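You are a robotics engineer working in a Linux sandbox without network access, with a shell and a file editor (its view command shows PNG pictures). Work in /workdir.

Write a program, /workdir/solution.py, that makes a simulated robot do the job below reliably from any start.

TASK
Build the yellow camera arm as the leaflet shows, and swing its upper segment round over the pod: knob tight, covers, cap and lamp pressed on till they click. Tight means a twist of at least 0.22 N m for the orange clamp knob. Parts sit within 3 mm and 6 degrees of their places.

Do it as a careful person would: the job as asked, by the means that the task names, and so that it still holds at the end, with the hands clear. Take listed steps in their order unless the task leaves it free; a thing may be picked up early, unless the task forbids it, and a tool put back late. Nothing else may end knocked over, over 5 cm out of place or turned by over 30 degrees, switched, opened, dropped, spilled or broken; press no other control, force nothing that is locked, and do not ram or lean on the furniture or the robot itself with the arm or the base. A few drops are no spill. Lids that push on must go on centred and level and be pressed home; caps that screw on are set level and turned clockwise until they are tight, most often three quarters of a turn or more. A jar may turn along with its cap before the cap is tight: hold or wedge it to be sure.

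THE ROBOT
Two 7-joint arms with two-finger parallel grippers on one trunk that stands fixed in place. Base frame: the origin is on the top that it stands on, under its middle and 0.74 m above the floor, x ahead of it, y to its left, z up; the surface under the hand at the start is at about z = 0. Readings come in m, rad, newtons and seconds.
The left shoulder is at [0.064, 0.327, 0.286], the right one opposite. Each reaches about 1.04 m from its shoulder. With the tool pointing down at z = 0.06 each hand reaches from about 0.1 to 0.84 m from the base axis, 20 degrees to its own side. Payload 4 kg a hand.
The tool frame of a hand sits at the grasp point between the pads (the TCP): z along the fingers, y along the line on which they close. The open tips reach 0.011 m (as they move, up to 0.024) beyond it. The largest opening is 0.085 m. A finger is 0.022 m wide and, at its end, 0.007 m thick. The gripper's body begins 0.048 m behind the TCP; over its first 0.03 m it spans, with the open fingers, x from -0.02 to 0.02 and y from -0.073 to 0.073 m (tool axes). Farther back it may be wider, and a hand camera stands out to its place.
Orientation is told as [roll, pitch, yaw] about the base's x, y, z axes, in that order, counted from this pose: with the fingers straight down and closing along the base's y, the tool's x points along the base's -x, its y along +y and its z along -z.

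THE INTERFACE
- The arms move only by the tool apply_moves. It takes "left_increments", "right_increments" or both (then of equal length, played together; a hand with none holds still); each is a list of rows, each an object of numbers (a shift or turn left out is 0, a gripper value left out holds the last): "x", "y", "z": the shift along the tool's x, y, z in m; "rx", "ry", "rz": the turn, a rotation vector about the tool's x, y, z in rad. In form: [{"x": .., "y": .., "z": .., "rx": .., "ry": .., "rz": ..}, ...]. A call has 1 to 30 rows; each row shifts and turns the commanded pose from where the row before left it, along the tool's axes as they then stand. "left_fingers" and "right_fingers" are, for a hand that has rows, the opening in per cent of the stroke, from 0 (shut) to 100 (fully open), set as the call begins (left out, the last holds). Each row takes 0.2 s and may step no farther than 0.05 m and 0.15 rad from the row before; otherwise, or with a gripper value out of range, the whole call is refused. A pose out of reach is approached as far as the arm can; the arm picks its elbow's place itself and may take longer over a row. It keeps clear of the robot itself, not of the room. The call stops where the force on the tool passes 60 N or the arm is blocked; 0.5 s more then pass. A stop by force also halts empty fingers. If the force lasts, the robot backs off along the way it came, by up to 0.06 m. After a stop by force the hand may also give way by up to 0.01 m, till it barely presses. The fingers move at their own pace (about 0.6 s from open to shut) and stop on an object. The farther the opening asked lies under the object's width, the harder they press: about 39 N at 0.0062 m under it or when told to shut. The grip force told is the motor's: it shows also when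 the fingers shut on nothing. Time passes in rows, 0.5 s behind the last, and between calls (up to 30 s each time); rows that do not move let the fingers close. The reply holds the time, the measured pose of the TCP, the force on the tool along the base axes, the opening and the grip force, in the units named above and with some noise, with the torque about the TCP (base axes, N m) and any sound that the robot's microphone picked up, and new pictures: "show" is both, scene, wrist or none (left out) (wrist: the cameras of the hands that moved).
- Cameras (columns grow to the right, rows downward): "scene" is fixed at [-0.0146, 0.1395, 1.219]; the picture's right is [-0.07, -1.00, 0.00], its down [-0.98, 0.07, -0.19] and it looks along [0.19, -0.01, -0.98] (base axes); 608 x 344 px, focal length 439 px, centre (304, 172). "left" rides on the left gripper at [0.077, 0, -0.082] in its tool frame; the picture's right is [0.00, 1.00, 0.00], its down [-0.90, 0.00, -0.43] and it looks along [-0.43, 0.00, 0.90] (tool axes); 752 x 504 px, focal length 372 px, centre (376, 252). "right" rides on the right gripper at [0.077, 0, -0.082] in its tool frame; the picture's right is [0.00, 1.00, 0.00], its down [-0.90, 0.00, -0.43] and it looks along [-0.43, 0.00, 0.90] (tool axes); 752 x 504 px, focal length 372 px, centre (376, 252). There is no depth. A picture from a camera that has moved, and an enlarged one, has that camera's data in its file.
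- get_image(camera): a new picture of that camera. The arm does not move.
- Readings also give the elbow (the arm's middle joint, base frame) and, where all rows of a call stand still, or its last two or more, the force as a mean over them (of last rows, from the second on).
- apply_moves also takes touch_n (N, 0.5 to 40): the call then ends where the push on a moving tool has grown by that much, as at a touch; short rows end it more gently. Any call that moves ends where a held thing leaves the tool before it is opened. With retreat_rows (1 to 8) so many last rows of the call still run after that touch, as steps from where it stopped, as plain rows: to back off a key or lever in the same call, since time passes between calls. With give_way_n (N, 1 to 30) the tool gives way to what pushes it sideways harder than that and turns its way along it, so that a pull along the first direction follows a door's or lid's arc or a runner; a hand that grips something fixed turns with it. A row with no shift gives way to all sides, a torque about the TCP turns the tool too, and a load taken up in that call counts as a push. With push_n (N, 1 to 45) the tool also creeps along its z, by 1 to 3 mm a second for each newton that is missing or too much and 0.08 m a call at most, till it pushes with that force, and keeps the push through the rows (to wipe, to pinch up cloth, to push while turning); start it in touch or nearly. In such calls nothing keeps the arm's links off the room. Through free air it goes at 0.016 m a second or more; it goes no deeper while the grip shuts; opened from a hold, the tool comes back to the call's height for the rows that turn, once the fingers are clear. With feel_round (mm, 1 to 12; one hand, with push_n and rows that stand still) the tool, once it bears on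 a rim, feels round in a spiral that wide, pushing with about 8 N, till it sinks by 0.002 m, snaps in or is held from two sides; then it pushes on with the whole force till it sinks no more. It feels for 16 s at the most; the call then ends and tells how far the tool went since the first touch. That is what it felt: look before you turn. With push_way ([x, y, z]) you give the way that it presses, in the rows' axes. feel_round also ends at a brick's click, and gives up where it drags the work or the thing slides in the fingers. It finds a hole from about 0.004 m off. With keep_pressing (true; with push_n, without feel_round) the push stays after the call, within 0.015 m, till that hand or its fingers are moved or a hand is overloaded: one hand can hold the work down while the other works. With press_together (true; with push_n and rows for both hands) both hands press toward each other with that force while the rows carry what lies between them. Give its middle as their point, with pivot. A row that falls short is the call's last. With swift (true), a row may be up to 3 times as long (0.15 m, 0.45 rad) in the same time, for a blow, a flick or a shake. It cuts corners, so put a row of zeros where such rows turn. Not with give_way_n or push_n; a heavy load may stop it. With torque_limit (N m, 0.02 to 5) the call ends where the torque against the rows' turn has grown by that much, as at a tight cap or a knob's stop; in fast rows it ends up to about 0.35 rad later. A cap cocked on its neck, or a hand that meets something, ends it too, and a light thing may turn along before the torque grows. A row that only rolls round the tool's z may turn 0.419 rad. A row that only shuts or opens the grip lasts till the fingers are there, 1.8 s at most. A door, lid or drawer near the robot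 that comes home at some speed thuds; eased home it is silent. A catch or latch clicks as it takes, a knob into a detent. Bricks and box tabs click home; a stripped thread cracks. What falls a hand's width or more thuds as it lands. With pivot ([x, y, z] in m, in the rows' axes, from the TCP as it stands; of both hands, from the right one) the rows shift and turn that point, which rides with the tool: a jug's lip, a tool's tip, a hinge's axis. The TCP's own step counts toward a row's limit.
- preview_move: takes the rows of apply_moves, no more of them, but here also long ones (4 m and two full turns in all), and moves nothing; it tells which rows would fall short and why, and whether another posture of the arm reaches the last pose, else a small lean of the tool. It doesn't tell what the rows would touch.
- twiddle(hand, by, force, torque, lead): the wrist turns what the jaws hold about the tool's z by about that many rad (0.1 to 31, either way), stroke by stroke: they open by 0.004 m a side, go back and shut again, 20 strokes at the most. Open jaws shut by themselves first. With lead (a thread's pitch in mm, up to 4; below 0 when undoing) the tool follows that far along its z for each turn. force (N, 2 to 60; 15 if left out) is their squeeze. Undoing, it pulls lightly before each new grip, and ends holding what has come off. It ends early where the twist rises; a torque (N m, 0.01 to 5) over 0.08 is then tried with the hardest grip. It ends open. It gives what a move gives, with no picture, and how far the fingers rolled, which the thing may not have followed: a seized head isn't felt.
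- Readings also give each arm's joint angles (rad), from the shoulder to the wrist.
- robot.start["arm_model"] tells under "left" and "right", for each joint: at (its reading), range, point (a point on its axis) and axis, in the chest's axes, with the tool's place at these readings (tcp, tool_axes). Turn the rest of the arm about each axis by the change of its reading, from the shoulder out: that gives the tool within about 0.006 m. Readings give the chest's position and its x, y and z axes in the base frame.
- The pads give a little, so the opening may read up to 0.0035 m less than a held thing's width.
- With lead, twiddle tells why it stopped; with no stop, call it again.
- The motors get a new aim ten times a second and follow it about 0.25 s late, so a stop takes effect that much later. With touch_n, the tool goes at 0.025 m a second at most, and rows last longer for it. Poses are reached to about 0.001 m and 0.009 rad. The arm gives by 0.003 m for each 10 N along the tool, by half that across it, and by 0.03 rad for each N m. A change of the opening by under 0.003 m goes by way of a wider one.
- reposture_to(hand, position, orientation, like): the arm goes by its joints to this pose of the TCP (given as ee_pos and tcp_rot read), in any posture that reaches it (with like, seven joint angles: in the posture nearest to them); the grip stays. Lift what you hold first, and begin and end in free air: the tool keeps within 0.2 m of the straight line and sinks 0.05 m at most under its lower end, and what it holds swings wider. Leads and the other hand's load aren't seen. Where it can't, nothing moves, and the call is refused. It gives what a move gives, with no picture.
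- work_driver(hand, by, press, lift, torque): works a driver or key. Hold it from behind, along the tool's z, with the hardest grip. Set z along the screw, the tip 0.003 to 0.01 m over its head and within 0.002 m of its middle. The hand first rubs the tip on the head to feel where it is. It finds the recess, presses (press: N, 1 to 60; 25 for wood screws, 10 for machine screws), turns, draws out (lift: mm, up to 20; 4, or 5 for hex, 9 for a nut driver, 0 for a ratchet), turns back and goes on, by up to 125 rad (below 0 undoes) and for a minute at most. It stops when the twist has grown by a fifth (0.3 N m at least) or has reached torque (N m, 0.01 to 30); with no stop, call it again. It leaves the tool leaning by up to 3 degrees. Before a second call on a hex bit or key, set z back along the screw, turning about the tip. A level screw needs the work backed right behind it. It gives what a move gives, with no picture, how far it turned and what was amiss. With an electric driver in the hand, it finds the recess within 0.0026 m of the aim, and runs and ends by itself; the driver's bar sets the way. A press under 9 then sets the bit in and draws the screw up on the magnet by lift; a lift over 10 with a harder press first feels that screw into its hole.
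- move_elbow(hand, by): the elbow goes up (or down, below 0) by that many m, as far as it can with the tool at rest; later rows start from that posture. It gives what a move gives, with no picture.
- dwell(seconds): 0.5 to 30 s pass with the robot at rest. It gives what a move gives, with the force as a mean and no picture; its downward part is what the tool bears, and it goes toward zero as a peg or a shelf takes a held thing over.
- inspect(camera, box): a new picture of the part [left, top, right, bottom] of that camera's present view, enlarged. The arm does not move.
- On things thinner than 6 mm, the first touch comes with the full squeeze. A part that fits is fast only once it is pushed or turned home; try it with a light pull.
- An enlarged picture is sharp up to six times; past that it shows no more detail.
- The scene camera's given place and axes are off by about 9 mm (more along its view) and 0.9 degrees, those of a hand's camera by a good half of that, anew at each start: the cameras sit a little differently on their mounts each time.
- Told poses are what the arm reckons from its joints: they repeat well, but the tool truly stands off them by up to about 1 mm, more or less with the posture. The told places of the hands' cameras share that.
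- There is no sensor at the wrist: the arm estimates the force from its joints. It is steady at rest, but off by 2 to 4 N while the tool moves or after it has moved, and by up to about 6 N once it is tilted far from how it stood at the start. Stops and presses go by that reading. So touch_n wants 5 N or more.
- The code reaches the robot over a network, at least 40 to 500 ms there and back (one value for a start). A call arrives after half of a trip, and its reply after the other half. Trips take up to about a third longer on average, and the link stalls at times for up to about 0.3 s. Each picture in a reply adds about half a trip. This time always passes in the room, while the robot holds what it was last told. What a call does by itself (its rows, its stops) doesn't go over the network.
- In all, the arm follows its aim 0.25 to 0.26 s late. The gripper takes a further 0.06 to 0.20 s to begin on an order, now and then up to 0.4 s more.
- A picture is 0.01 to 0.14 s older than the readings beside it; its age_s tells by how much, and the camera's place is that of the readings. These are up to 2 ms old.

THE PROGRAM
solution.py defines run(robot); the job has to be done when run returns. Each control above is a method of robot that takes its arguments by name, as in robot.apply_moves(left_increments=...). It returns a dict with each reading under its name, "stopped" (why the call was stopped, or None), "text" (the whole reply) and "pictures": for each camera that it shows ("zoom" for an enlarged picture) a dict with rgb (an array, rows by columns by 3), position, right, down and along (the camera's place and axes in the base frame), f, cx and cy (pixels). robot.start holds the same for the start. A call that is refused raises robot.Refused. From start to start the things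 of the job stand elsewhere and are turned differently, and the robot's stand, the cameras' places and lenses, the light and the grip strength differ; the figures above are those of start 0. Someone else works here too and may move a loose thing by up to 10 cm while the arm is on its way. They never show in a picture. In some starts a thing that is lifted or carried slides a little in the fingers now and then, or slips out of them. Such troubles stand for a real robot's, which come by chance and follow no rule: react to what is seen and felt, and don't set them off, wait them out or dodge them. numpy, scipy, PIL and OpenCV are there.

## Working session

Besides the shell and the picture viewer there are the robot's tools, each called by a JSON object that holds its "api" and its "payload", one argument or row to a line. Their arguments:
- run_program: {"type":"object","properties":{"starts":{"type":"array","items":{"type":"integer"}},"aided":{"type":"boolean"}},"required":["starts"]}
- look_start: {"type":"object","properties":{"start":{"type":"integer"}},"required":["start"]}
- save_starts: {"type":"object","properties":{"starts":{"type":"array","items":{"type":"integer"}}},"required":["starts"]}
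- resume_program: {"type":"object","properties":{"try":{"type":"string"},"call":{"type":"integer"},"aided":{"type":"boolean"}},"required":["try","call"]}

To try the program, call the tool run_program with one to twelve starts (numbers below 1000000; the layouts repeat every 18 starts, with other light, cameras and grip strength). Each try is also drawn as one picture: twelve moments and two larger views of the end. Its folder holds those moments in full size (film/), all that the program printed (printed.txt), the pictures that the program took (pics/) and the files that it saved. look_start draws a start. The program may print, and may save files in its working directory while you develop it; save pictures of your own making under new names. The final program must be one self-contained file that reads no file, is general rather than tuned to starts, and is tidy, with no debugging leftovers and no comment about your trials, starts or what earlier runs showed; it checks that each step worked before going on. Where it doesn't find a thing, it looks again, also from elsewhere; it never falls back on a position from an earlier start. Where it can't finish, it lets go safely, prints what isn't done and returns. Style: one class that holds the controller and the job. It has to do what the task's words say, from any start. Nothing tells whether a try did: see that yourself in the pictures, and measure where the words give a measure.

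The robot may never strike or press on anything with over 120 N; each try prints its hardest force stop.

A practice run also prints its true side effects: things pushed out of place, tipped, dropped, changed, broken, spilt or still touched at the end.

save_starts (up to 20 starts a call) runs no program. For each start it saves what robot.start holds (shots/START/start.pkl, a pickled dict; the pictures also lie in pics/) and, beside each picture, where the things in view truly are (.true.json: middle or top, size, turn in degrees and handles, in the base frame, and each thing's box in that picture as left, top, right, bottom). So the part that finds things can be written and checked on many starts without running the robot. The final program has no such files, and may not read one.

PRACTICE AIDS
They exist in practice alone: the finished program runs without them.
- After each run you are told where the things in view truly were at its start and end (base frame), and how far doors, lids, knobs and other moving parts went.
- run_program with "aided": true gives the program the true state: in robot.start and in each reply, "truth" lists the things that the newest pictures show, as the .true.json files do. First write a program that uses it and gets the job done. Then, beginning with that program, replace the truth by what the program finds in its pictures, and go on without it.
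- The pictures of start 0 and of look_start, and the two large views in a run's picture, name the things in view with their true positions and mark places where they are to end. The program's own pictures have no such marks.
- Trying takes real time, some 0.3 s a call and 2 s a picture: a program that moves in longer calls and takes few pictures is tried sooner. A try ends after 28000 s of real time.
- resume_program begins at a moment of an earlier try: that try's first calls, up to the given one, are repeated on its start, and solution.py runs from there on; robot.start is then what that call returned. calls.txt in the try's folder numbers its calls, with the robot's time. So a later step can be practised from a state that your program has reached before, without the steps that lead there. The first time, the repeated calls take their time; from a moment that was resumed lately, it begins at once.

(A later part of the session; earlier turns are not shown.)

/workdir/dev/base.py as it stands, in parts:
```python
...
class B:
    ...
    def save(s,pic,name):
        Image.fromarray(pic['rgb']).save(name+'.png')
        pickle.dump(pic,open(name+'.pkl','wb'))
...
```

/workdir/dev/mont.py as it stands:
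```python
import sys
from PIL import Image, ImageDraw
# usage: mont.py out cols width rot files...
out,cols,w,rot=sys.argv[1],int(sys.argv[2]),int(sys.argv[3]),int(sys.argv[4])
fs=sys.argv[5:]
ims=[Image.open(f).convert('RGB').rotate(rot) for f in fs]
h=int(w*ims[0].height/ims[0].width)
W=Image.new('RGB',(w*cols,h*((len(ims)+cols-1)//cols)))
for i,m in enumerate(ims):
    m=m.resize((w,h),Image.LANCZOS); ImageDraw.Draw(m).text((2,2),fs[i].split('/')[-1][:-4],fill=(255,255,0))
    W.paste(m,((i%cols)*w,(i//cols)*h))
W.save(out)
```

View /workdir/dev/t.png

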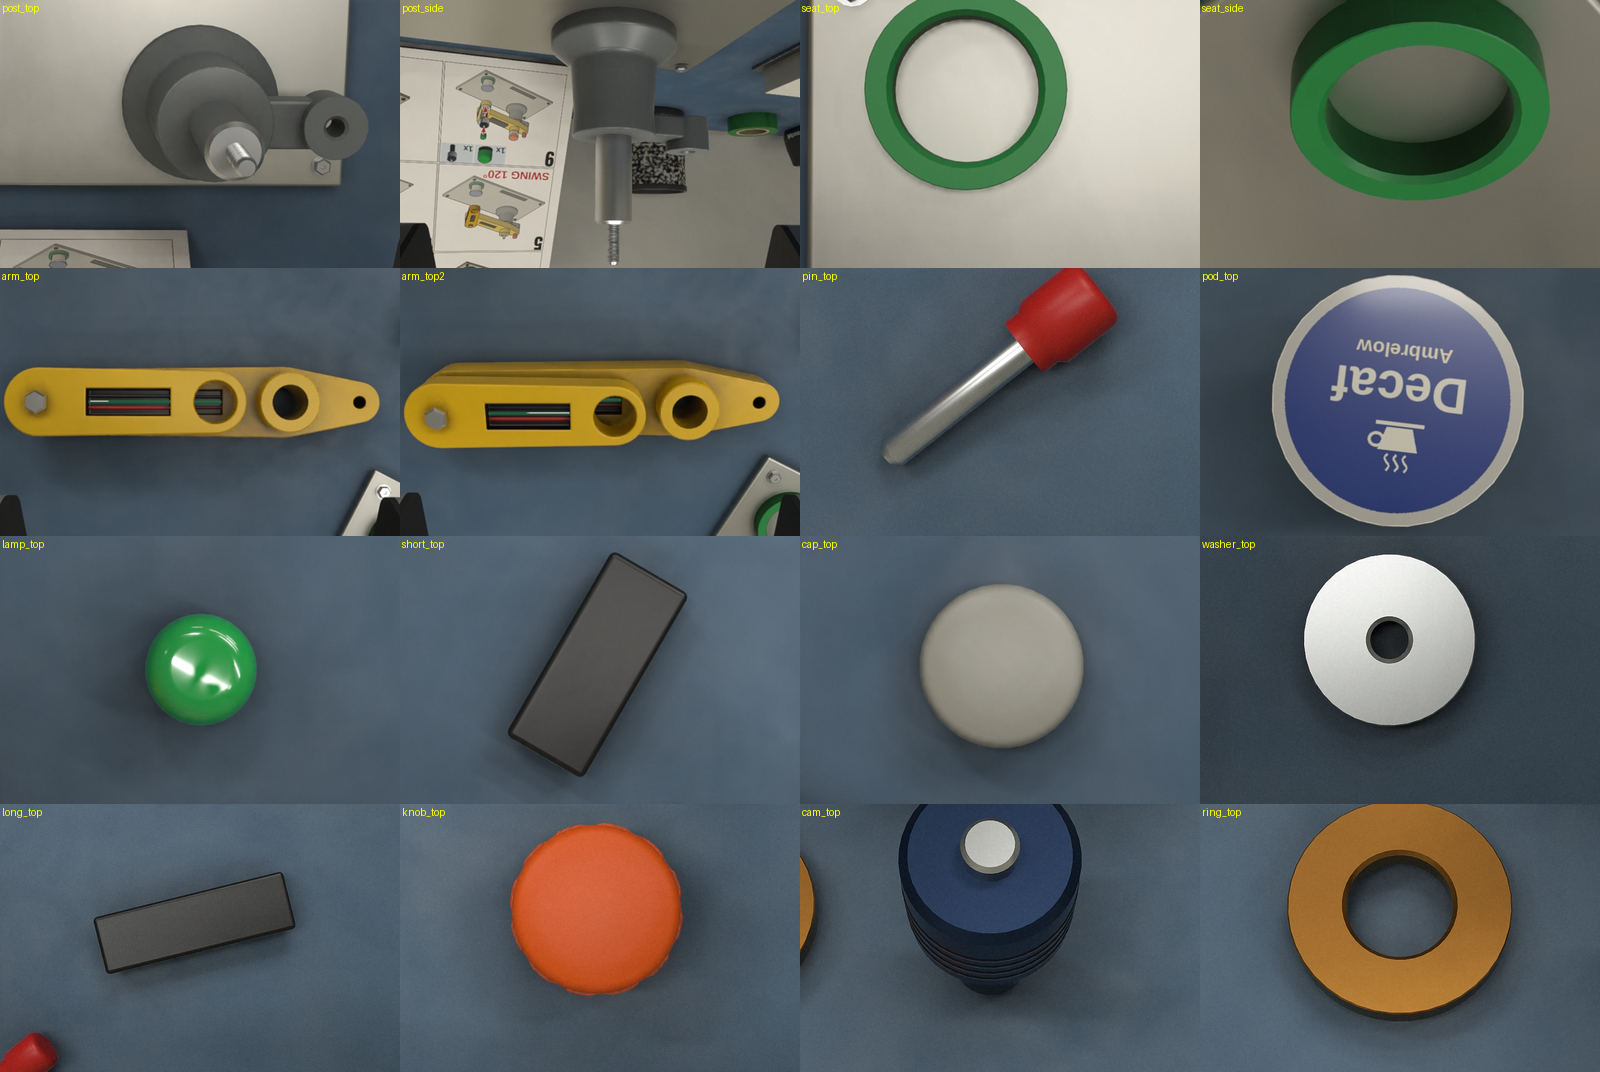

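View /workdir/dev/t2.png

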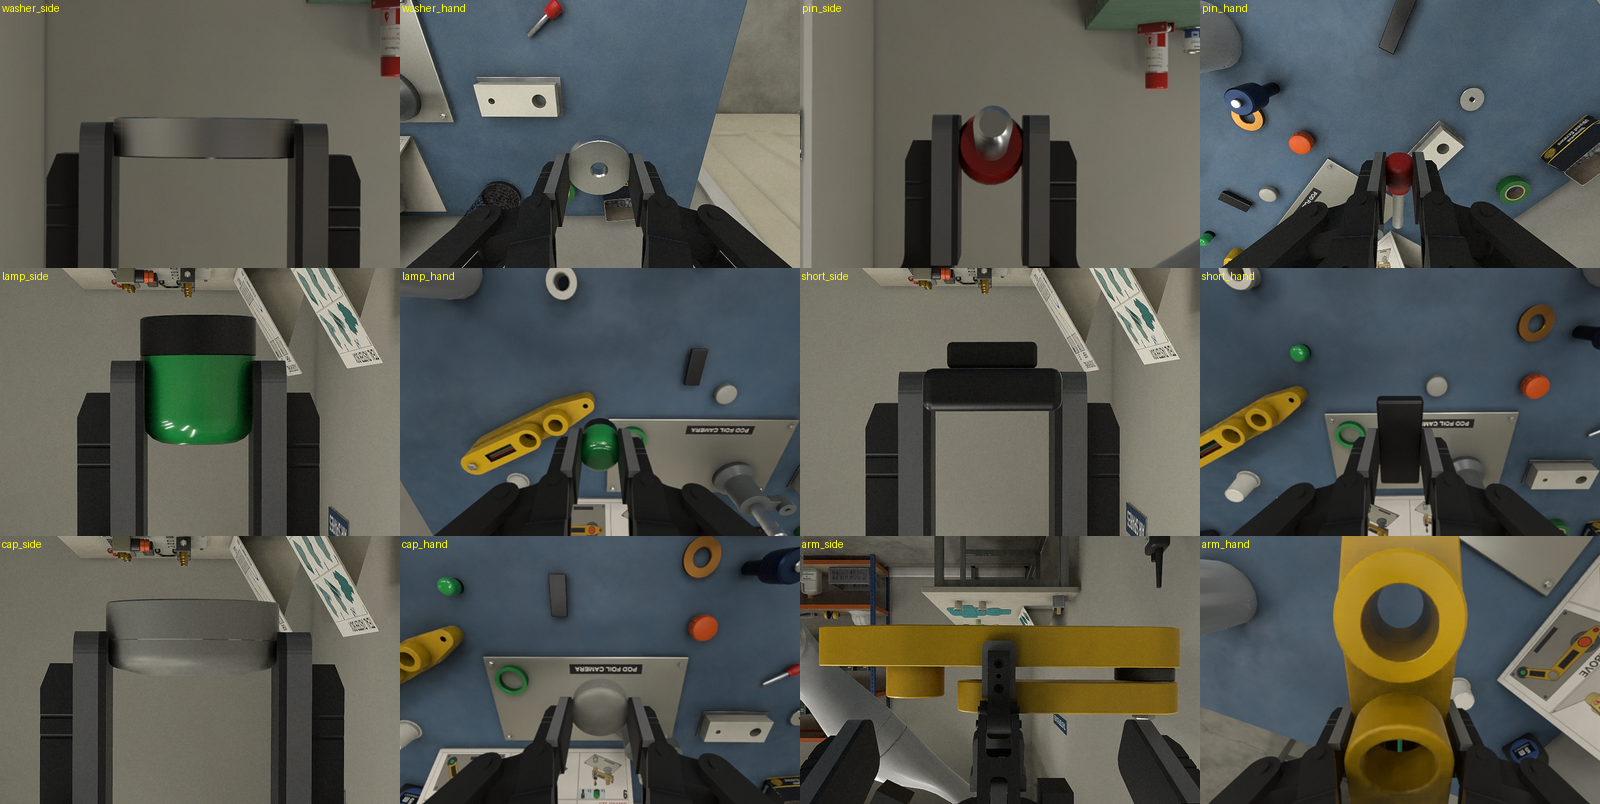

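```bash
cd /workdir && python3 dev/mont.py dev/t.png 6 300 180 $(for i in $(seq 0 17); do echo shots/$i/pics/000_left.png shots/$i/pics/000_right.png; done); cat > dev/lay.py <<'E'
import json,glob,pickle,numpy as np
T={}
for i in range(18):
    d={}
    for f in glob.glob(f'shots/{i}/pics/*.true.json'):
        for t in json.load(open(f))['things']: d[t['name']]=t
    T[i]=d
short={'bronze thrust ring':'ring','yellow jointed arm':'arm','red locating pin':'pin','test pod':'pod','thick washer':'washer','nylon sleeve':'sleeve','round camera':'camera','orange clamp knob':'knob','long cable cover':'long','short cable cover':'short','grey elbow cap':'cap','green signal lamp':'lamp','parts holder':'holder'}
if __name__=='__main__':
  print(list(short.values()))
  for i in range(18):
    s=pickle.load(open(f'shots/{i}/start.pkl','rb'))
    print(i,' '.join('%d,%d'%tuple(np.round(np.array(T[i][k]['centre'][:2])*100)) if k in T[i] else '-' for k in short),'| L',np.round(s['left_ee_pos'],2),'R',np.round(s['right_ee_pos'],2))
E
python3 dev/lay.py
```

```text
['ring', 'arm', 'pin', 'pod', 'washer', 'sleeve', 'camera', 'knob', 'long', 'short', 'cap', 'lamp', 'holder']
0 15,24 32,-25 34,43 41,-45 44,51 9,-17 17,32 25,26 27,52 20,4 25,10 19,-12 46,38 | L [0.44 0.32 0.36] R [ 0.37 -0.08  0.42]
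1 17,24 17,-13 58,34 46,-20 33,48 48,-6 23,47 32,57 52,65 30,-13 40,-12 - 46,48 | L [0.42 0.35 0.38] R [ 0.37 -0.04  0.36]
2 23,29 26,-24 39,24 41,-39 21,39 20,-36 53,37 41,48 18,12 51,-40 16,-10 28,-37 43,30 | L [0.35 0.14 0.38] R [ 0.32 -0.19  0.4 ]
3 7,10 36,-26 26,0 36,-42 18,2 23,-12 28,19 10,21 21,28 16,-23 52,-40 29,-41 - | L [0.46 0.03 0.41] R [ 0.45 -0.31  0.33]
4 12,17 26,-31 33,28 37,-42 22,10 49,-52 26,35 28,16 29,46 35,-24 24,-13 18,-21 - | L [0.35 0.13 0.41] R [ 0.34 -0.15  0.41]
5 21,70 -17,0 29,61 23,-17 -8,58 33,-16 34,44 2,18 -1,46 14,0 - -6,17 20,53 | L [0.42 0.49 0.32] R [0.38 0.01 0.37]
6 12,15 23,-32 50,21 41,-47 56,6 18,-15 31,12 20,8 40,35 27,-56 19,-52 37,-34 43,19 | L [ 0.46 -0.04  0.38] R [ 0.37 -0.4   0.33]
7 22,23 24,-28 30,33 48,-43 30,24 45,-35 33,46 - 26,9 35,-50 48,-53 32,-23 46,28 | L [0.44 0.13 0.34] R [ 0.4  -0.23  0.38]
8 25,18 17,-9 33,27 26,-33 24,11 46,-47 14,25 33,38 27,53 36,-39 46,-27 46,-34 46,38 | L [0.44 0.15 0.32] R [ 0.33 -0.18  0.4 ]
9 22,-23 51,-53 - 70,-42 - 38,-37 12,-5 15,6 3,-12 73,-35 37,-28 43,-32 - | L [ 0.54 -0.06  0.32] R [ 0.31 -0.44  0.41]
10 32,41 12,-6 23,15 45,-37 55,36 26,-3 58,44 27,65 23,31 22,-16 38,-12 49,-20 46,48 | L [0.37 0.28 0.37] R [ 0.38 -0.03  0.34]
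11 21,9 14,-14 56,26 38,-23 25,26 24,-30 25,32 23,18 56,43 36,-42 35,-34 25,-15 46,33 | L [0.43 0.16 0.32] R [ 0.33 -0.17  0.41]
12 18,12 18,-24 56,28 55,-36 30,43 35,-17 34,34 28,7 18,42 18,-2 29,-35 38,-26 - | L [0.34 0.17 0.4 ] R [ 0.37 -0.08  0.4 ]
13 15,-29 50,-58 16,2 64,-52 18,-18 27,-37 28,13 -1,17 0,-16 74,-35 48,-39 54,-35 - | L [ 0.46 -0.03  0.38] R [ 0.36 -0.48  0.39]
14 7,17 17,-54 20,-9 32,-51 4,-23 26,-62 27,6 11,-17 0,-10 0,-48 38,-61 15,-24 - | L [ 0.54 -0.06  0.33] R [ 0.39 -0.57  0.35]
15 25,35 17,-12 19,61 49,-34 16,26 38,-9 32,33 25,14 44,55 34,-16 - 43,-24 35,47 | L [0.38 0.26 0.36] R [ 0.37 -0.06  0.33]
16 44,-5 4,-62 - 32,-58 19,6 33,-48 48,4 9,-18 22,22 20,-57 5,-44 37,-42 - | L [ 0.54 -0.04  0.29] R [ 0.35 -0.52  0.35]
17 19,18 31,-42 32,38 23,-34 24,44 13,10 49,52 - 19,27 42,-28 28,-24 21,-1 40,43 | L [0.38 0.25 0.38] R [ 0.37 -0.08  0.38]
```

View /workdir/dev/t.png

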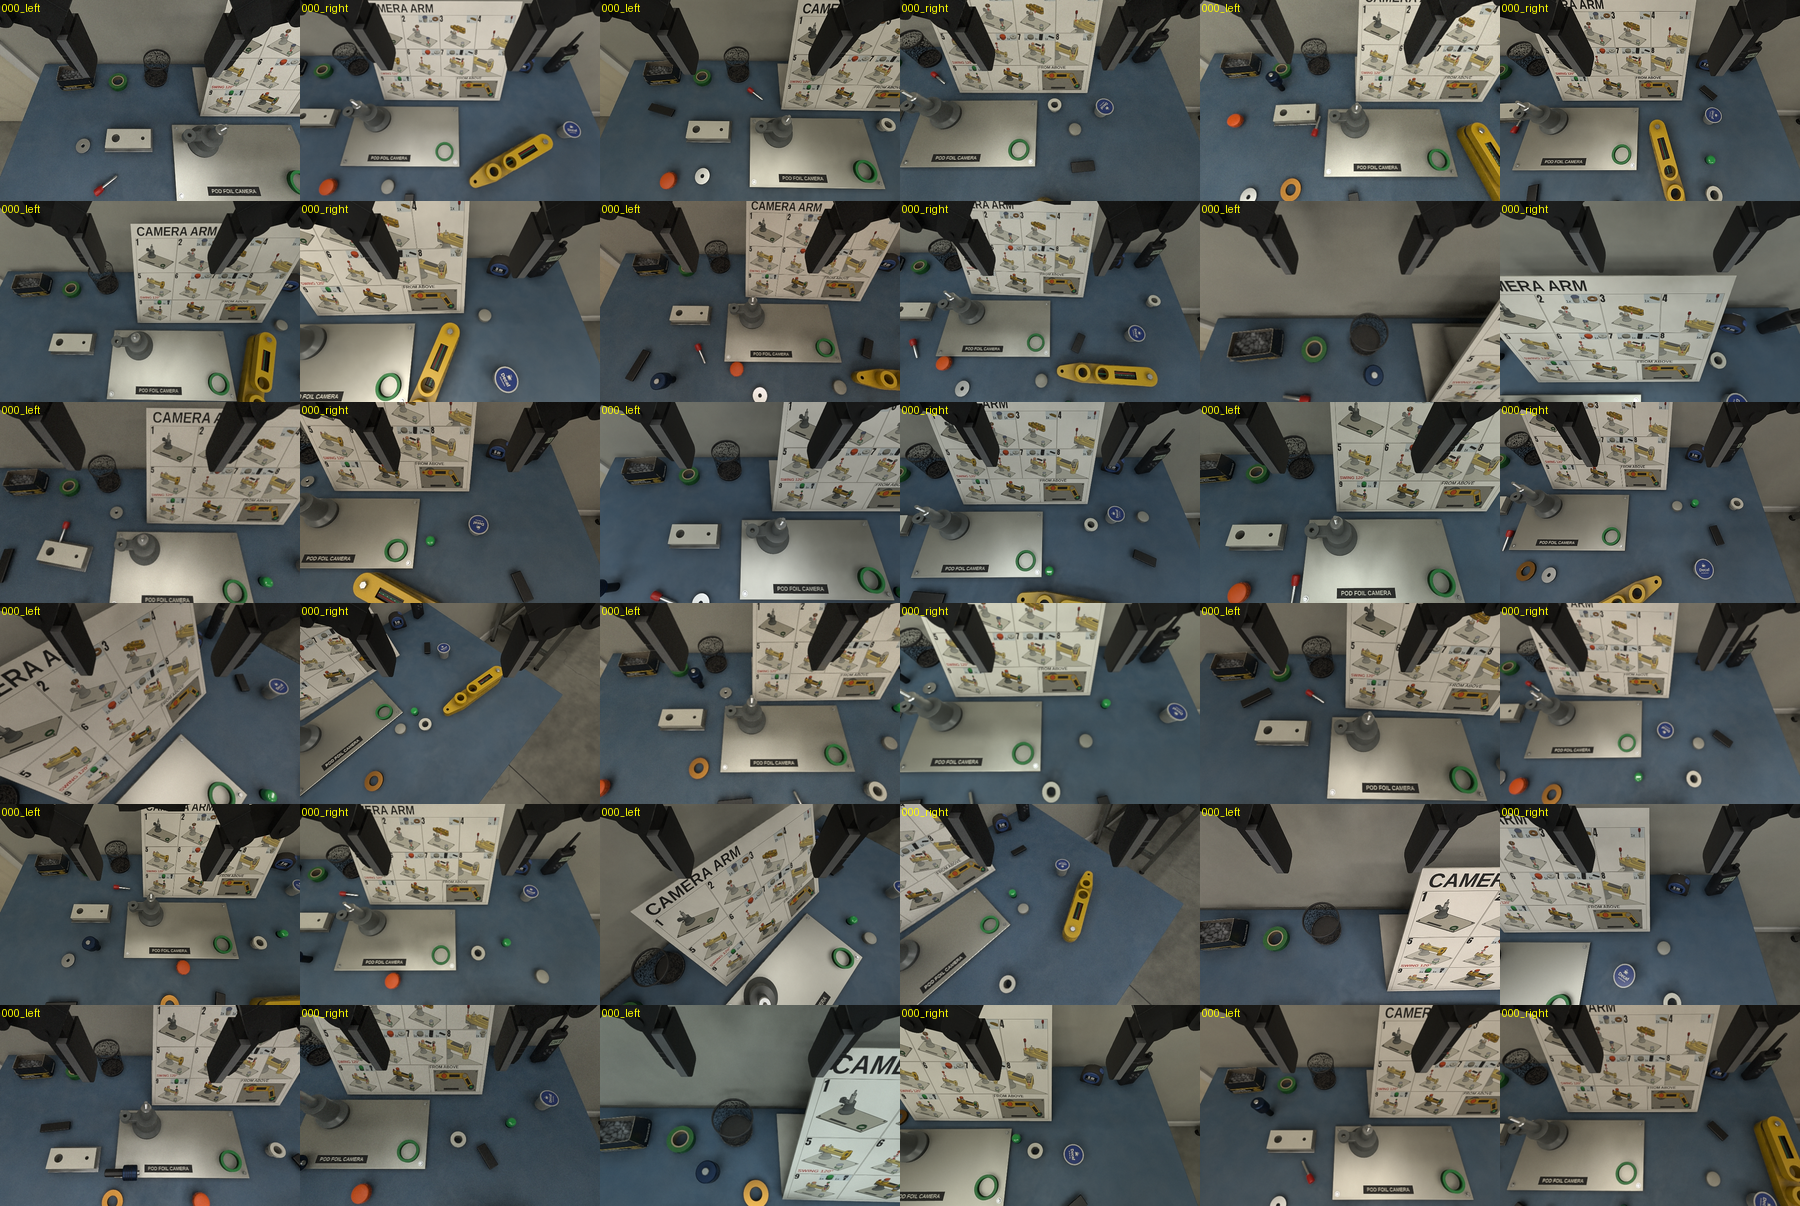

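```bash
cd /workdir && for d in runs/007_start0 runs/008_start0 runs/008_start9; do echo $d; cut -c1-230 $d/calls.txt | head -14; cut -c1-200 $d/printed.txt | head -20; done; python3 -c "
import pickle
s=pickle.load(open('shots/0/start.pkl','rb'));print(s.keys());print(s['pictures']['left'].keys());print(s['arm_model']['left'])"
```

```text
runs/007_start0
1 15.5 s reposture_to
2 20.1 s apply_moves
3 21.8 s apply_moves
4 23.5 s apply_moves
5 30.7 s apply_moves
6 33.6 s apply_moves
7 48.5 s reposture_to
8 50.0 s apply_moves
9 64.4 s reposture_to
10 66.1 s apply_moves
11 70.2 s reposture_to
12 87.8 s reposture_to
13 95.7 s reposture_to
14 101.9 s reposture_to
left want [0.35 0.45 0.3 ] [-0.394  0.035  0.002  1.85  -0.     1.257 -2.745] maxdq 5.09 
    got [0.35, 0.4502, 0.3] [-0.379, 0.033, 0.016, 1.85, 0.002, 1.255, -2.745] dt 15.5 None []
time: 15.5
left_ee_pos: [0.35, 0.4502, 0.3]
left_tcp_rot: [0.002, -0.002, 0.0]
left_ft_force: [0.3, 0.0, -0.1]
left_ft_torque: [-0.03, -0.14, 0.26]
left_width: 0.0853
left_gripper_force: 0.1
left_joint angles: [-0.379, 0.033, 0.016, 1.85, 0.002, 1.255, -2.745]
left_elbow: [0.0709, 0.3401, 0.706]
right_ee_pos: [0.3683, -0.0758, 0.4154]
right_tcp_rot: [0.0, 0.0, 0.0]
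right_ft_force: [1.6, 0.4, -0.8]
right_ft_torque: [-0.18, 0.24, -0.05]
right_width: 0.0853
right_gripper_force: 0.0
right_joint angles: [0.681, 0.206, -0.009, 1.278, 0.002, 1.656, 2.454]
right_elbow: [0.131, -0.28, 0.698]
chest position: [-0.0001, 0.0002, 0.286]
runs/008_start0
1 7.7 s reposture_to
2 17.0 s reposture_to
3 20.3 s apply_moves
4 23.9 s apply_moves
5 24.8 s apply_moves
6 27.5 s apply_moves
7 31.6 s apply_moves
8 35.9 s apply_moves
9 37.5 s apply_moves
10 43.2 s apply_moves
11 49.1 s apply_moves
12 51.2 s apply_moves
13 53.8 s apply_moves
14 56.1 s apply_moves
rep 7.7
rep 9.3
left 12  dt 3.3 [-3.153  0.253 -3.069  1.71  -0.02   1.242  0.088] [ 3.348 -0.515  3.207  0.     0.079  0.004 -0.144] None ["left joints allow a turn about the tool's z of: [4.189, -4.189]", "right jo
right 12  dt 3.3 [ 3.131  0.253  3.214  1.709 -0.019  1.242  0.087] [-5.129  0.121 -5.626 -0.011  0.45   0.069 -0.506] None ["left joints allow a turn about the tool's z of: [4.189, -4.189]", "right j
left 37  dt 0.9 [ 1.931  0.253 -3.069  1.71  -0.02   1.242  0.088] [-1.043 -0.33   2.247 -0.003  0.078  0.004 -0.13 ] None ["left hand out of reach, approached as far as the arm can: row 1 (row 1: the
right 37  dt 0.9 [ 1.931  0.253  3.214  1.709 -0.019  1.242  0.087] [-2.99   0.203 -4.252 -0.02   0.504  0.135 -0.558] None ["left hand out of reach, approached as far as the arm can: row 1 (row 1: th
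left 11 swift dt 2.7 [ 0.831  0.253  3.214  1.71  -0.02   1.242  0.088] [-0.976 -0.195 -2.959 -0.028  0.144  0.013 -0.201] None ["right hand out of reach, approached as far as the arm can: row 6 (row 
right 11 swift dt 2.7 [ 0.831  0.253 -3.069  1.709 -0.019  1.242  0.087] [-0.993  0.073  0.943 -0.002  0.201  0.062 -0.22 ] None ["right hand out of reach, approached as far as the arm can: row 6 (row
left 6 swift dt 4.1 [-3.153  0.253 -3.069  1.71  -0.02   1.242  0.088] [ 3.101 -0.506  3.038  0.002  0.004 -0.005 -0.067] None ["left joints allow a turn about the tool's z of: [4.189, -4.189]", "righ
right 6 swift dt 4.1 [ 3.131  0.253  3.214  1.709 -0.019  1.242  0.087] [-3.388 -0.506 -3.385 -0.002 -0.061  0.001  0.004] None ["left joints allow a turn about the tool's z of: [4.189, -4.189]", "rig
left 42  dt 1.6 [-2.158  0.206  3.209  1.677 -0.024  1.228  0.089] [ 1.31  -0.304 -2.141  0.018  0.017  0.008 -0.058] None ["right hand out of reach, approached as far as the arm can: row 1 (row 1: th
right 42  dt 1.6 [ 2.125  0.206 -3.074  1.676 -0.024  1.228  0.088] [-1.71  -0.342  1.927  0.019 -0.079  0.018  0.05 ] None ["right hand out of reach, approached as far as the arm can: row 1 (row 1: t
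left 19 swift dt 5.7 [ 2.125  0.206  3.209  1.677 -0.024  1.228  0.089] [-2.518 -0.391 -2.684  0.007  0.251  0.025 -0.323] None ["right hand out of reach, approached as far as the arm can: row 16 (row
right 19 swift dt 5.7 [-2.158  0.206  3.209  1.676 -0.024  1.228  0.088] [-0.249 -0.581 -2.16   0.02   0.616  0.18  -0.697] None ["right hand out of reach, approached as far as the arm can: row 16 (ro
left 21  dt 5.9 [-1.285  0.246  0.001  1.758 -0.001  0.967  1.238] [ 0.521  0.032  0.667  0.012 -0.226  0.03   0.223] None ["left joints allow a turn about the tool's z of: [1.745, -5.411]", "right jo
right 21  dt 5.9 [-1.827  0.567  0.     0.922 -0.     1.68   0.269] [ 0.124  0.002  0.267  0.001 -0.141  0.013  0.087] None ["left joints allow a turn about the tool's z of: [1.745, -5.411]", "right j
left 3 swift dt 2.1 [-1.879  0.289  0.001  1.326 -0.001  1.446  0.918] [ 0.649  0.085  0.985  0.027 -0.332  0.05   0.302] None ["left joints allow a turn about the tool's z of: [1.92, -4.887]", "right
right 3 swift dt 2.1 [-1.649  0.789  0.     0.738  0.     1.869  0.515] [ 0.059 -0.004  0.164  0.006 -0.098  0.     0.054] None ["left joints allow a turn about the tool's z of: [1.92, -4.887]", "righ
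left 9  dt 2.6 [-1.578  0.349  0.001  1.516 -0.     1.284 -0.489] [ 0.756  0.204  1.24   0.03  -0.529  0.142  0.515] None ["left joints allow a turn about the tool's z of: [3.491, -3.491]", "right joi
right 9  dt 2.6 [-1.47   0.382  0.     1.58  -0.001  0.908  1.099] [-0.021 -0.002 -0.028  0.001  0.011 -0.002 -0.008] None ["left joints allow a turn about the tool's z of: [3.491, -3.491]", "right jo
runs/008_start9
1 7.8 s reposture_to
2 15.9 s reposture_to
3 17.9 s apply_moves
4 21.3 s apply_moves
5 22.4 s apply_moves
6 23.4 s apply_moves
7 25.3 s apply_moves
8 26.7 s apply_moves
9 28.0 s apply_moves
10 30.2 s apply_moves
11 34.3 s apply_moves
12 35.1 s apply_moves
13 36.1 s apply_moves
14 38.0 s apply_moves
rep 7.8
rep 8.100000000000001
left 7  dt 2.0 [-3.153  0.253 -3.069  1.708 -0.02   1.243  0.087] [ 3.385 -0.351  3.209  0.05  -0.02  -0.007 -0.057] stopped in row 7 (left hand): the force on the tool passed its limit at 60 N (the r
right 7  dt 2.0 [ 3.131  0.253  3.214  1.709 -0.019  1.243  0.087] [-2.78  -0.321 -3.071 -0.021  0.15   0.007 -0.225] stopped in row 7 (left hand): the force on the tool passed its limit at 60 N (the 
left 36  dt 1.1 [ 1.931  0.253 -3.069  1.708 -0.02   1.243  0.087] [-0.978 -0.265  2.39   0.041 -0.039 -0.004 -0.01 ] None ["left hand out of reach, approached as far as the arm can: row 1 (row 1: the
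right 36  dt 1.1 [ 1.931  0.253  3.214  1.709 -0.019  1.243  0.087] [-1.83  -0.229 -2.837 -0.023  0.136  0.008 -0.207] None ["left hand out of reach, approached as far as the arm can: row 1 (row 1: th
left 11 swift dt 1.0 [ 0.831  0.253 -3.069  1.708 -0.02   1.243  0.087] [ 0.122 -0.265  2.39   0.041 -0.039 -0.004 -0.012] None ["left hand out of reach, approached as far as the arm can: row 1 (row 1
right 11 swift dt 1.0 [ 0.831  0.253 -3.069  1.709 -0.019  1.243  0.087] [-0.55  -0.206  3.251 -0.021  0.117  0.012 -0.181] None ["left hand out of reach, approached as far as the arm can: row 1 (row 
left 5 swift dt 1.9 [-3.153  0.253 -3.069  1.708 -0.02   1.243  0.087] [ 3.307 -0.515  3.134  0.008  0.072  0.005 -0.174] None ["left joints allow a turn about the tool's z of: [4.189, -4.189]", "righ
right 5 swift dt 1.9 [ 3.131  0.253  3.214  1.709 -0.019  1.243  0.087] [-2.757 -0.531 -2.961  0.012  0.139  0.001 -0.213] None ["left joints allow a turn about the tool's z of: [4.189, -4.189]", "rig
left 42  dt 1.3 [-2.158  0.206  3.209  1.675 -0.024  1.229  0.089] [ 2.135 -0.604 -3.228  0.184  0.083 -0.129 -0.41 ] stopped in row 4 (left hand): the force on the tool passed its limit at 71 N (the 
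right 42  dt 1.3 [ 2.125  0.206 -3.074  1.676 -0.024  1.229  0.089] [-1.61  -0.461  3.044  0.041  0.13   0.007 -0.209] stopped in row 4 (left hand): the force on the tool passed its limit at 71 N (the
left 14 swift dt 2.2 [ 2.125  0.206 -3.074  1.675 -0.024  1.229  0.089] [-1.504 -0.501  2.142  0.112 -0.056 -0.072 -0.157] None ["left hand out of reach, approached as far as the arm can: row 5 (row 5
right 14 swift dt 2.2 [-2.158  0.206 -3.074  1.676 -0.024  1.229  0.089] [ 2.748 -0.255  2.868  0.04   0.19   0.024 -0.265] None ["left hand out of reach, approached as far as the arm can: row 5 (row 
left 31  dt 0.8 [-1.873  0.292  0.001  1.247 -0.     1.565  1.014] [ 1.856 -0.419 -0.015  0.406 -0.185 -0.24  -0.634] None ["left joints allow a turn about the tool's z of: [2.618, -3.491]", "right jo
right 31  dt 0.8 [-1.183  0.34   0.001  1.222 -0.     1.55  -0.384] [ 1.197 -0.188  0.296  0.241  0.    -0.142  0.194] None ["left joints allow a turn about the tool's z of: [2.618, -3.491]", "right j
left 4 swift dt 1.0 [-1.217  0.047  0.002  1.683 -0.     1.383  0.066] [ 1.179 -0.192 -0.009 -0.016 -0.204 -0.069  0.215] stopped in row 2 (left hand): the force on the tool passed its limit at 60 N (
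right 4 swift dt 1.0 [-0.95   0.653  0.     0.649 -0.     1.845 -1.018] [ 0.933 -0.466  0.335  0.759 -0.003 -0.41   0.76 ] stopped in row 2 (left hand): the force on the tool passed its limit at 60 N 
left 42  dt 1.5 [-1.584  0.22   0.001  1.42  -0.001  1.229 -1.219] [ 1.57  -0.407 -0.156  0.32   0.036 -0.102  1.015] stopped in row 4 (left hand): the force on the tool passed its limit at 67 N (the 
right 42  dt 1.5 [ 1.498  0.053 -3.096  1.679 -0.006  1.415  0.475] [-1.165  0.219  3.084 -0.36  -0.01   0.048 -0.531] stopped in row 4 (left hand): the force on the tool passed its limit at 67 N (the
dict_keys(['stopped', 'text', 'time', 'left_ee_pos', 'left_tcp_rot', 'left_ft_force', 'left_ft_torque', 'left_width', 'left_gripper_force', 'left_joint angles', 'left_elbow', 'right_ee_pos', 'right_tcp_rot', 'right_ft_force', 'right_ft_torque', 'right_width', 'right_gripper_force', 'right_joint angles', 'right_elbow', 'chest position', 'chest axes', 'pictures', 'arm_model'])
dict_keys(['position', 'right', 'down', 'along', 'f', 'cx', 'cy', 'age_s', 'rgb'])
{'at': [2.20226, -0.71192, 1.32959, 1.53781, 0.7018, 1.75179, 2.34694], 'range': [[-3.05433, 3.05433], [-2.19911, 2.19911], [-3.05433, 3.05433], [0.03491, 2.53073], [-3.05433, 3.05433], [-2.04204, 2.04204], [-3.05433, 3.05433]], 'point': [[0.06, 0.33, -0.1283], [0.0643, 0.3268, 0.0], [0.1506, 0.434, 0.1593], [0.2278, 0.542, 0.3226], [0.3675, 0.393, 0.3644], [0.4404, 0.3185, 0.3836], [0.4404, 0.3184, 0.2161]], 'axis': [[0.0, 0.0, -1.0], [0.8071, -0.5904, 0.0], [0.3857, 0.5273, 0.7571], [0.6268, 0.4524, -0.6344], [0.6894, -0.7014, 0.181], [0.7131, 0.7011, 0.0007], [0.0012, -0.0002, -1.0]], 'slides': [False, False, False, False, False, False, False], 'tcp': [0.4406, 0.3184, 0.0741], 'tool_axes': [[-1.0, -0.0008, -0.0012], [-0.0008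, 1.0, -0.0002], [0.0012, -0.0002, -1.0]]}
```

```bash
cd /workdir && python3 - <<'E'
import sys; sys.path.insert(0,'dev')
from lay import *
for i in range(18):
    d=T[i]; print(i,{k[:7]:(d[k]['centre'][:2],d[k]['yaw']) for k in d if k not in short},)
import pickle,numpy as np
from PIL import Image
log,pics=pickle.load(open('runs/009_start0/data.pkl','rb'))
W=Image.new('RGB',(450*4,302*4))
for i,(h,p,*_) in enumerate(pics): W.paste(Image.fromarray(p['rgb']).resize((450,302)),(i%4*450,i//4*302))
W.save('dev/t.png')
E
```

```text
0 {'pen pot': ([0.675, 0.3], -90.0), 'leaflet': ([0.624, -0.045], -90.0), 'insulat': ([0.65, 0.43], -90.0)}Traceback (most recent call last):
  File "<stdin>", line 4, in <module>
KeyError: 'yaw'
```

View /workdir/dev/t.png

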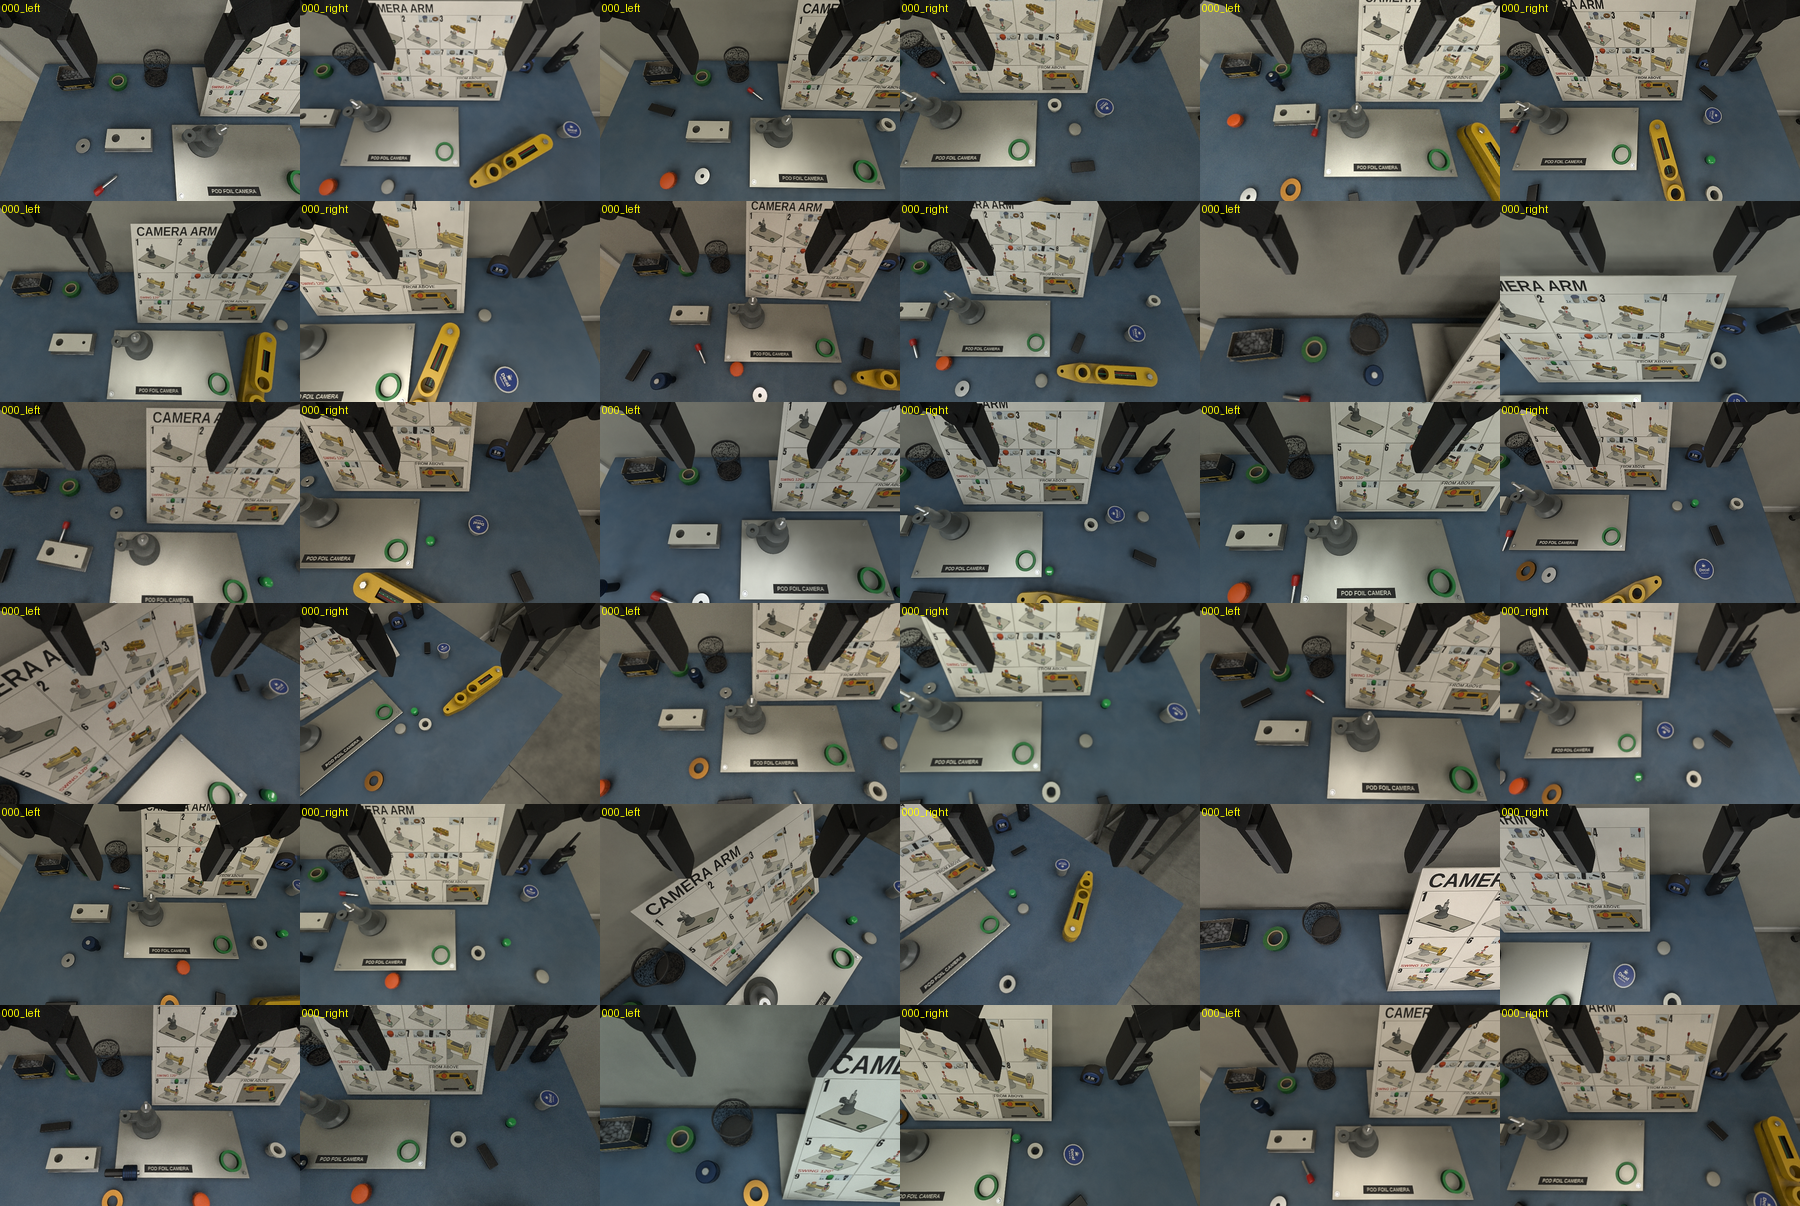

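```bash
cd /workdir && rm -f dev/t.png; python3 - <<'E'
import sys; sys.path.insert(0,'dev')
from lay import *
for i in range(18):
    d=T[i]; print(i,{k[:14]:(d[k].get('centre',d[k].get('top',[0,0,0]))[:3],d[k].get('yaw')) for k in d if k not in short and k[:3] not in('pen','ins')},)
print([v for k,v in T[1].items() if 'yaw' not in v])
import pickle,numpy as np
from PIL import Image
log,pics=pickle.load(open('runs/009_start0/data.pkl','rb'))
W=Image.new('RGB',(400*4,268*4))
for i,(h,p,*_) in enumerate(pics): W.paste(Image.fromarray(p['rgb']).resize((400,268)),(i%4*400,i//4*268))
W.save('dev/t.png')
E
```

```text
0 {'leaflet': ([0.624, -0.045, 0.133], -90.0)}
1 {'camera arm upp': ([0.195, -0.068, 0.049], None), 'leaflet': ([0.625, 0.042, 0.133], -90.0)}
2 {'camera arm upp': ([0.324, -0.225, 0.049], None), 'leaflet': ([0.574, -0.095, 0.133], -90.0)}
3 {'camera arm upp': ([0.422, -0.284, 0.049], None), 'leaflet': ([0.624, -0.13, 0.133], -89.0), 'tape measure': ([0.675, -0.46, 0.033], -110.0), 'two-way radio': ([0.67, -0.58, 0.093], -78.0)}
4 {'leaflet': ([0.618, -0.069, 0.133], -92.0), 'camera arm upp': ([0.256, -0.37, 0.049], None)}
5 {'leaflet': ([0.374, 0.105, 0.133], -90.0), 'box of wood sc': ([0.41, 0.72, 0.026], -84.0)}
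6 {'camera arm upp': ([0.255, -0.261, 0.049], None), 'leaflet': ([0.624, -0.245, 0.133], -90.0)}
7 {'leaflet': ([0.624, -0.145, 0.133], -90.0), 'camera arm upp': ([0.227, -0.338, 0.049], None)}
8 {'leaflet': ([0.619, -0.029, 0.133], -90.0), 'camera arm upp': ([0.14, -0.038, 0.049], None)}
9 {'leaflet': ([0.614, -0.015, 0.133], -45.0), 'camera arm upp': ([0.544, -0.582, 0.049], None)}
10 {'leaflet': ([0.617, 0.056, 0.133], -89.0), 'camera arm upp': ([0.119, 0.004, 0.049], None)}
11 {'leaflet': ([0.616, -0.046, 0.133], -92.0), 'camera arm upp': ([0.149, -0.201, 0.049], None)}
12 {'leaflet': ([0.617, -0.011, 0.133], -90.0), 'camera arm upp': ([0.181, -0.173, 0.049], None)}
13 {'leaflet': ([0.574, -0.053, 0.133], -47.0), 'camera arm upp': ([0.442, -0.555, 0.049], None)}
14 {'leaflet': ([0.526, -0.359, 0.133], -89.0), 'camera arm upp': ([0.174, -0.601, 0.049], None)}
15 {'leaflet': ([0.617, 0.044, 0.133], -90.0)}
16 {'leaflet': ([0.522, -0.313, 0.133], -91.0), 'camera arm upp': ([0.068, -0.557, 0.049], None), 'box of wood sc': ([0.56, 0.27, 0.026], -84.0)}
17 {'leaflet': ([0.575, -0.013, 0.133], -90.0)}
[{'name': 'camera arm upper segment', 'centre': [0.195, -0.068, 0.049], 'handles': [[0.18, -0.105, 0.049]], 'moves': 'turns', 'axis': [0.0, 0.0, 1.0], 'pivot': [0.213, -0.027, 0.038], 'now': 0.0, 'shut_open': [0.0, 120.0]}]
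```

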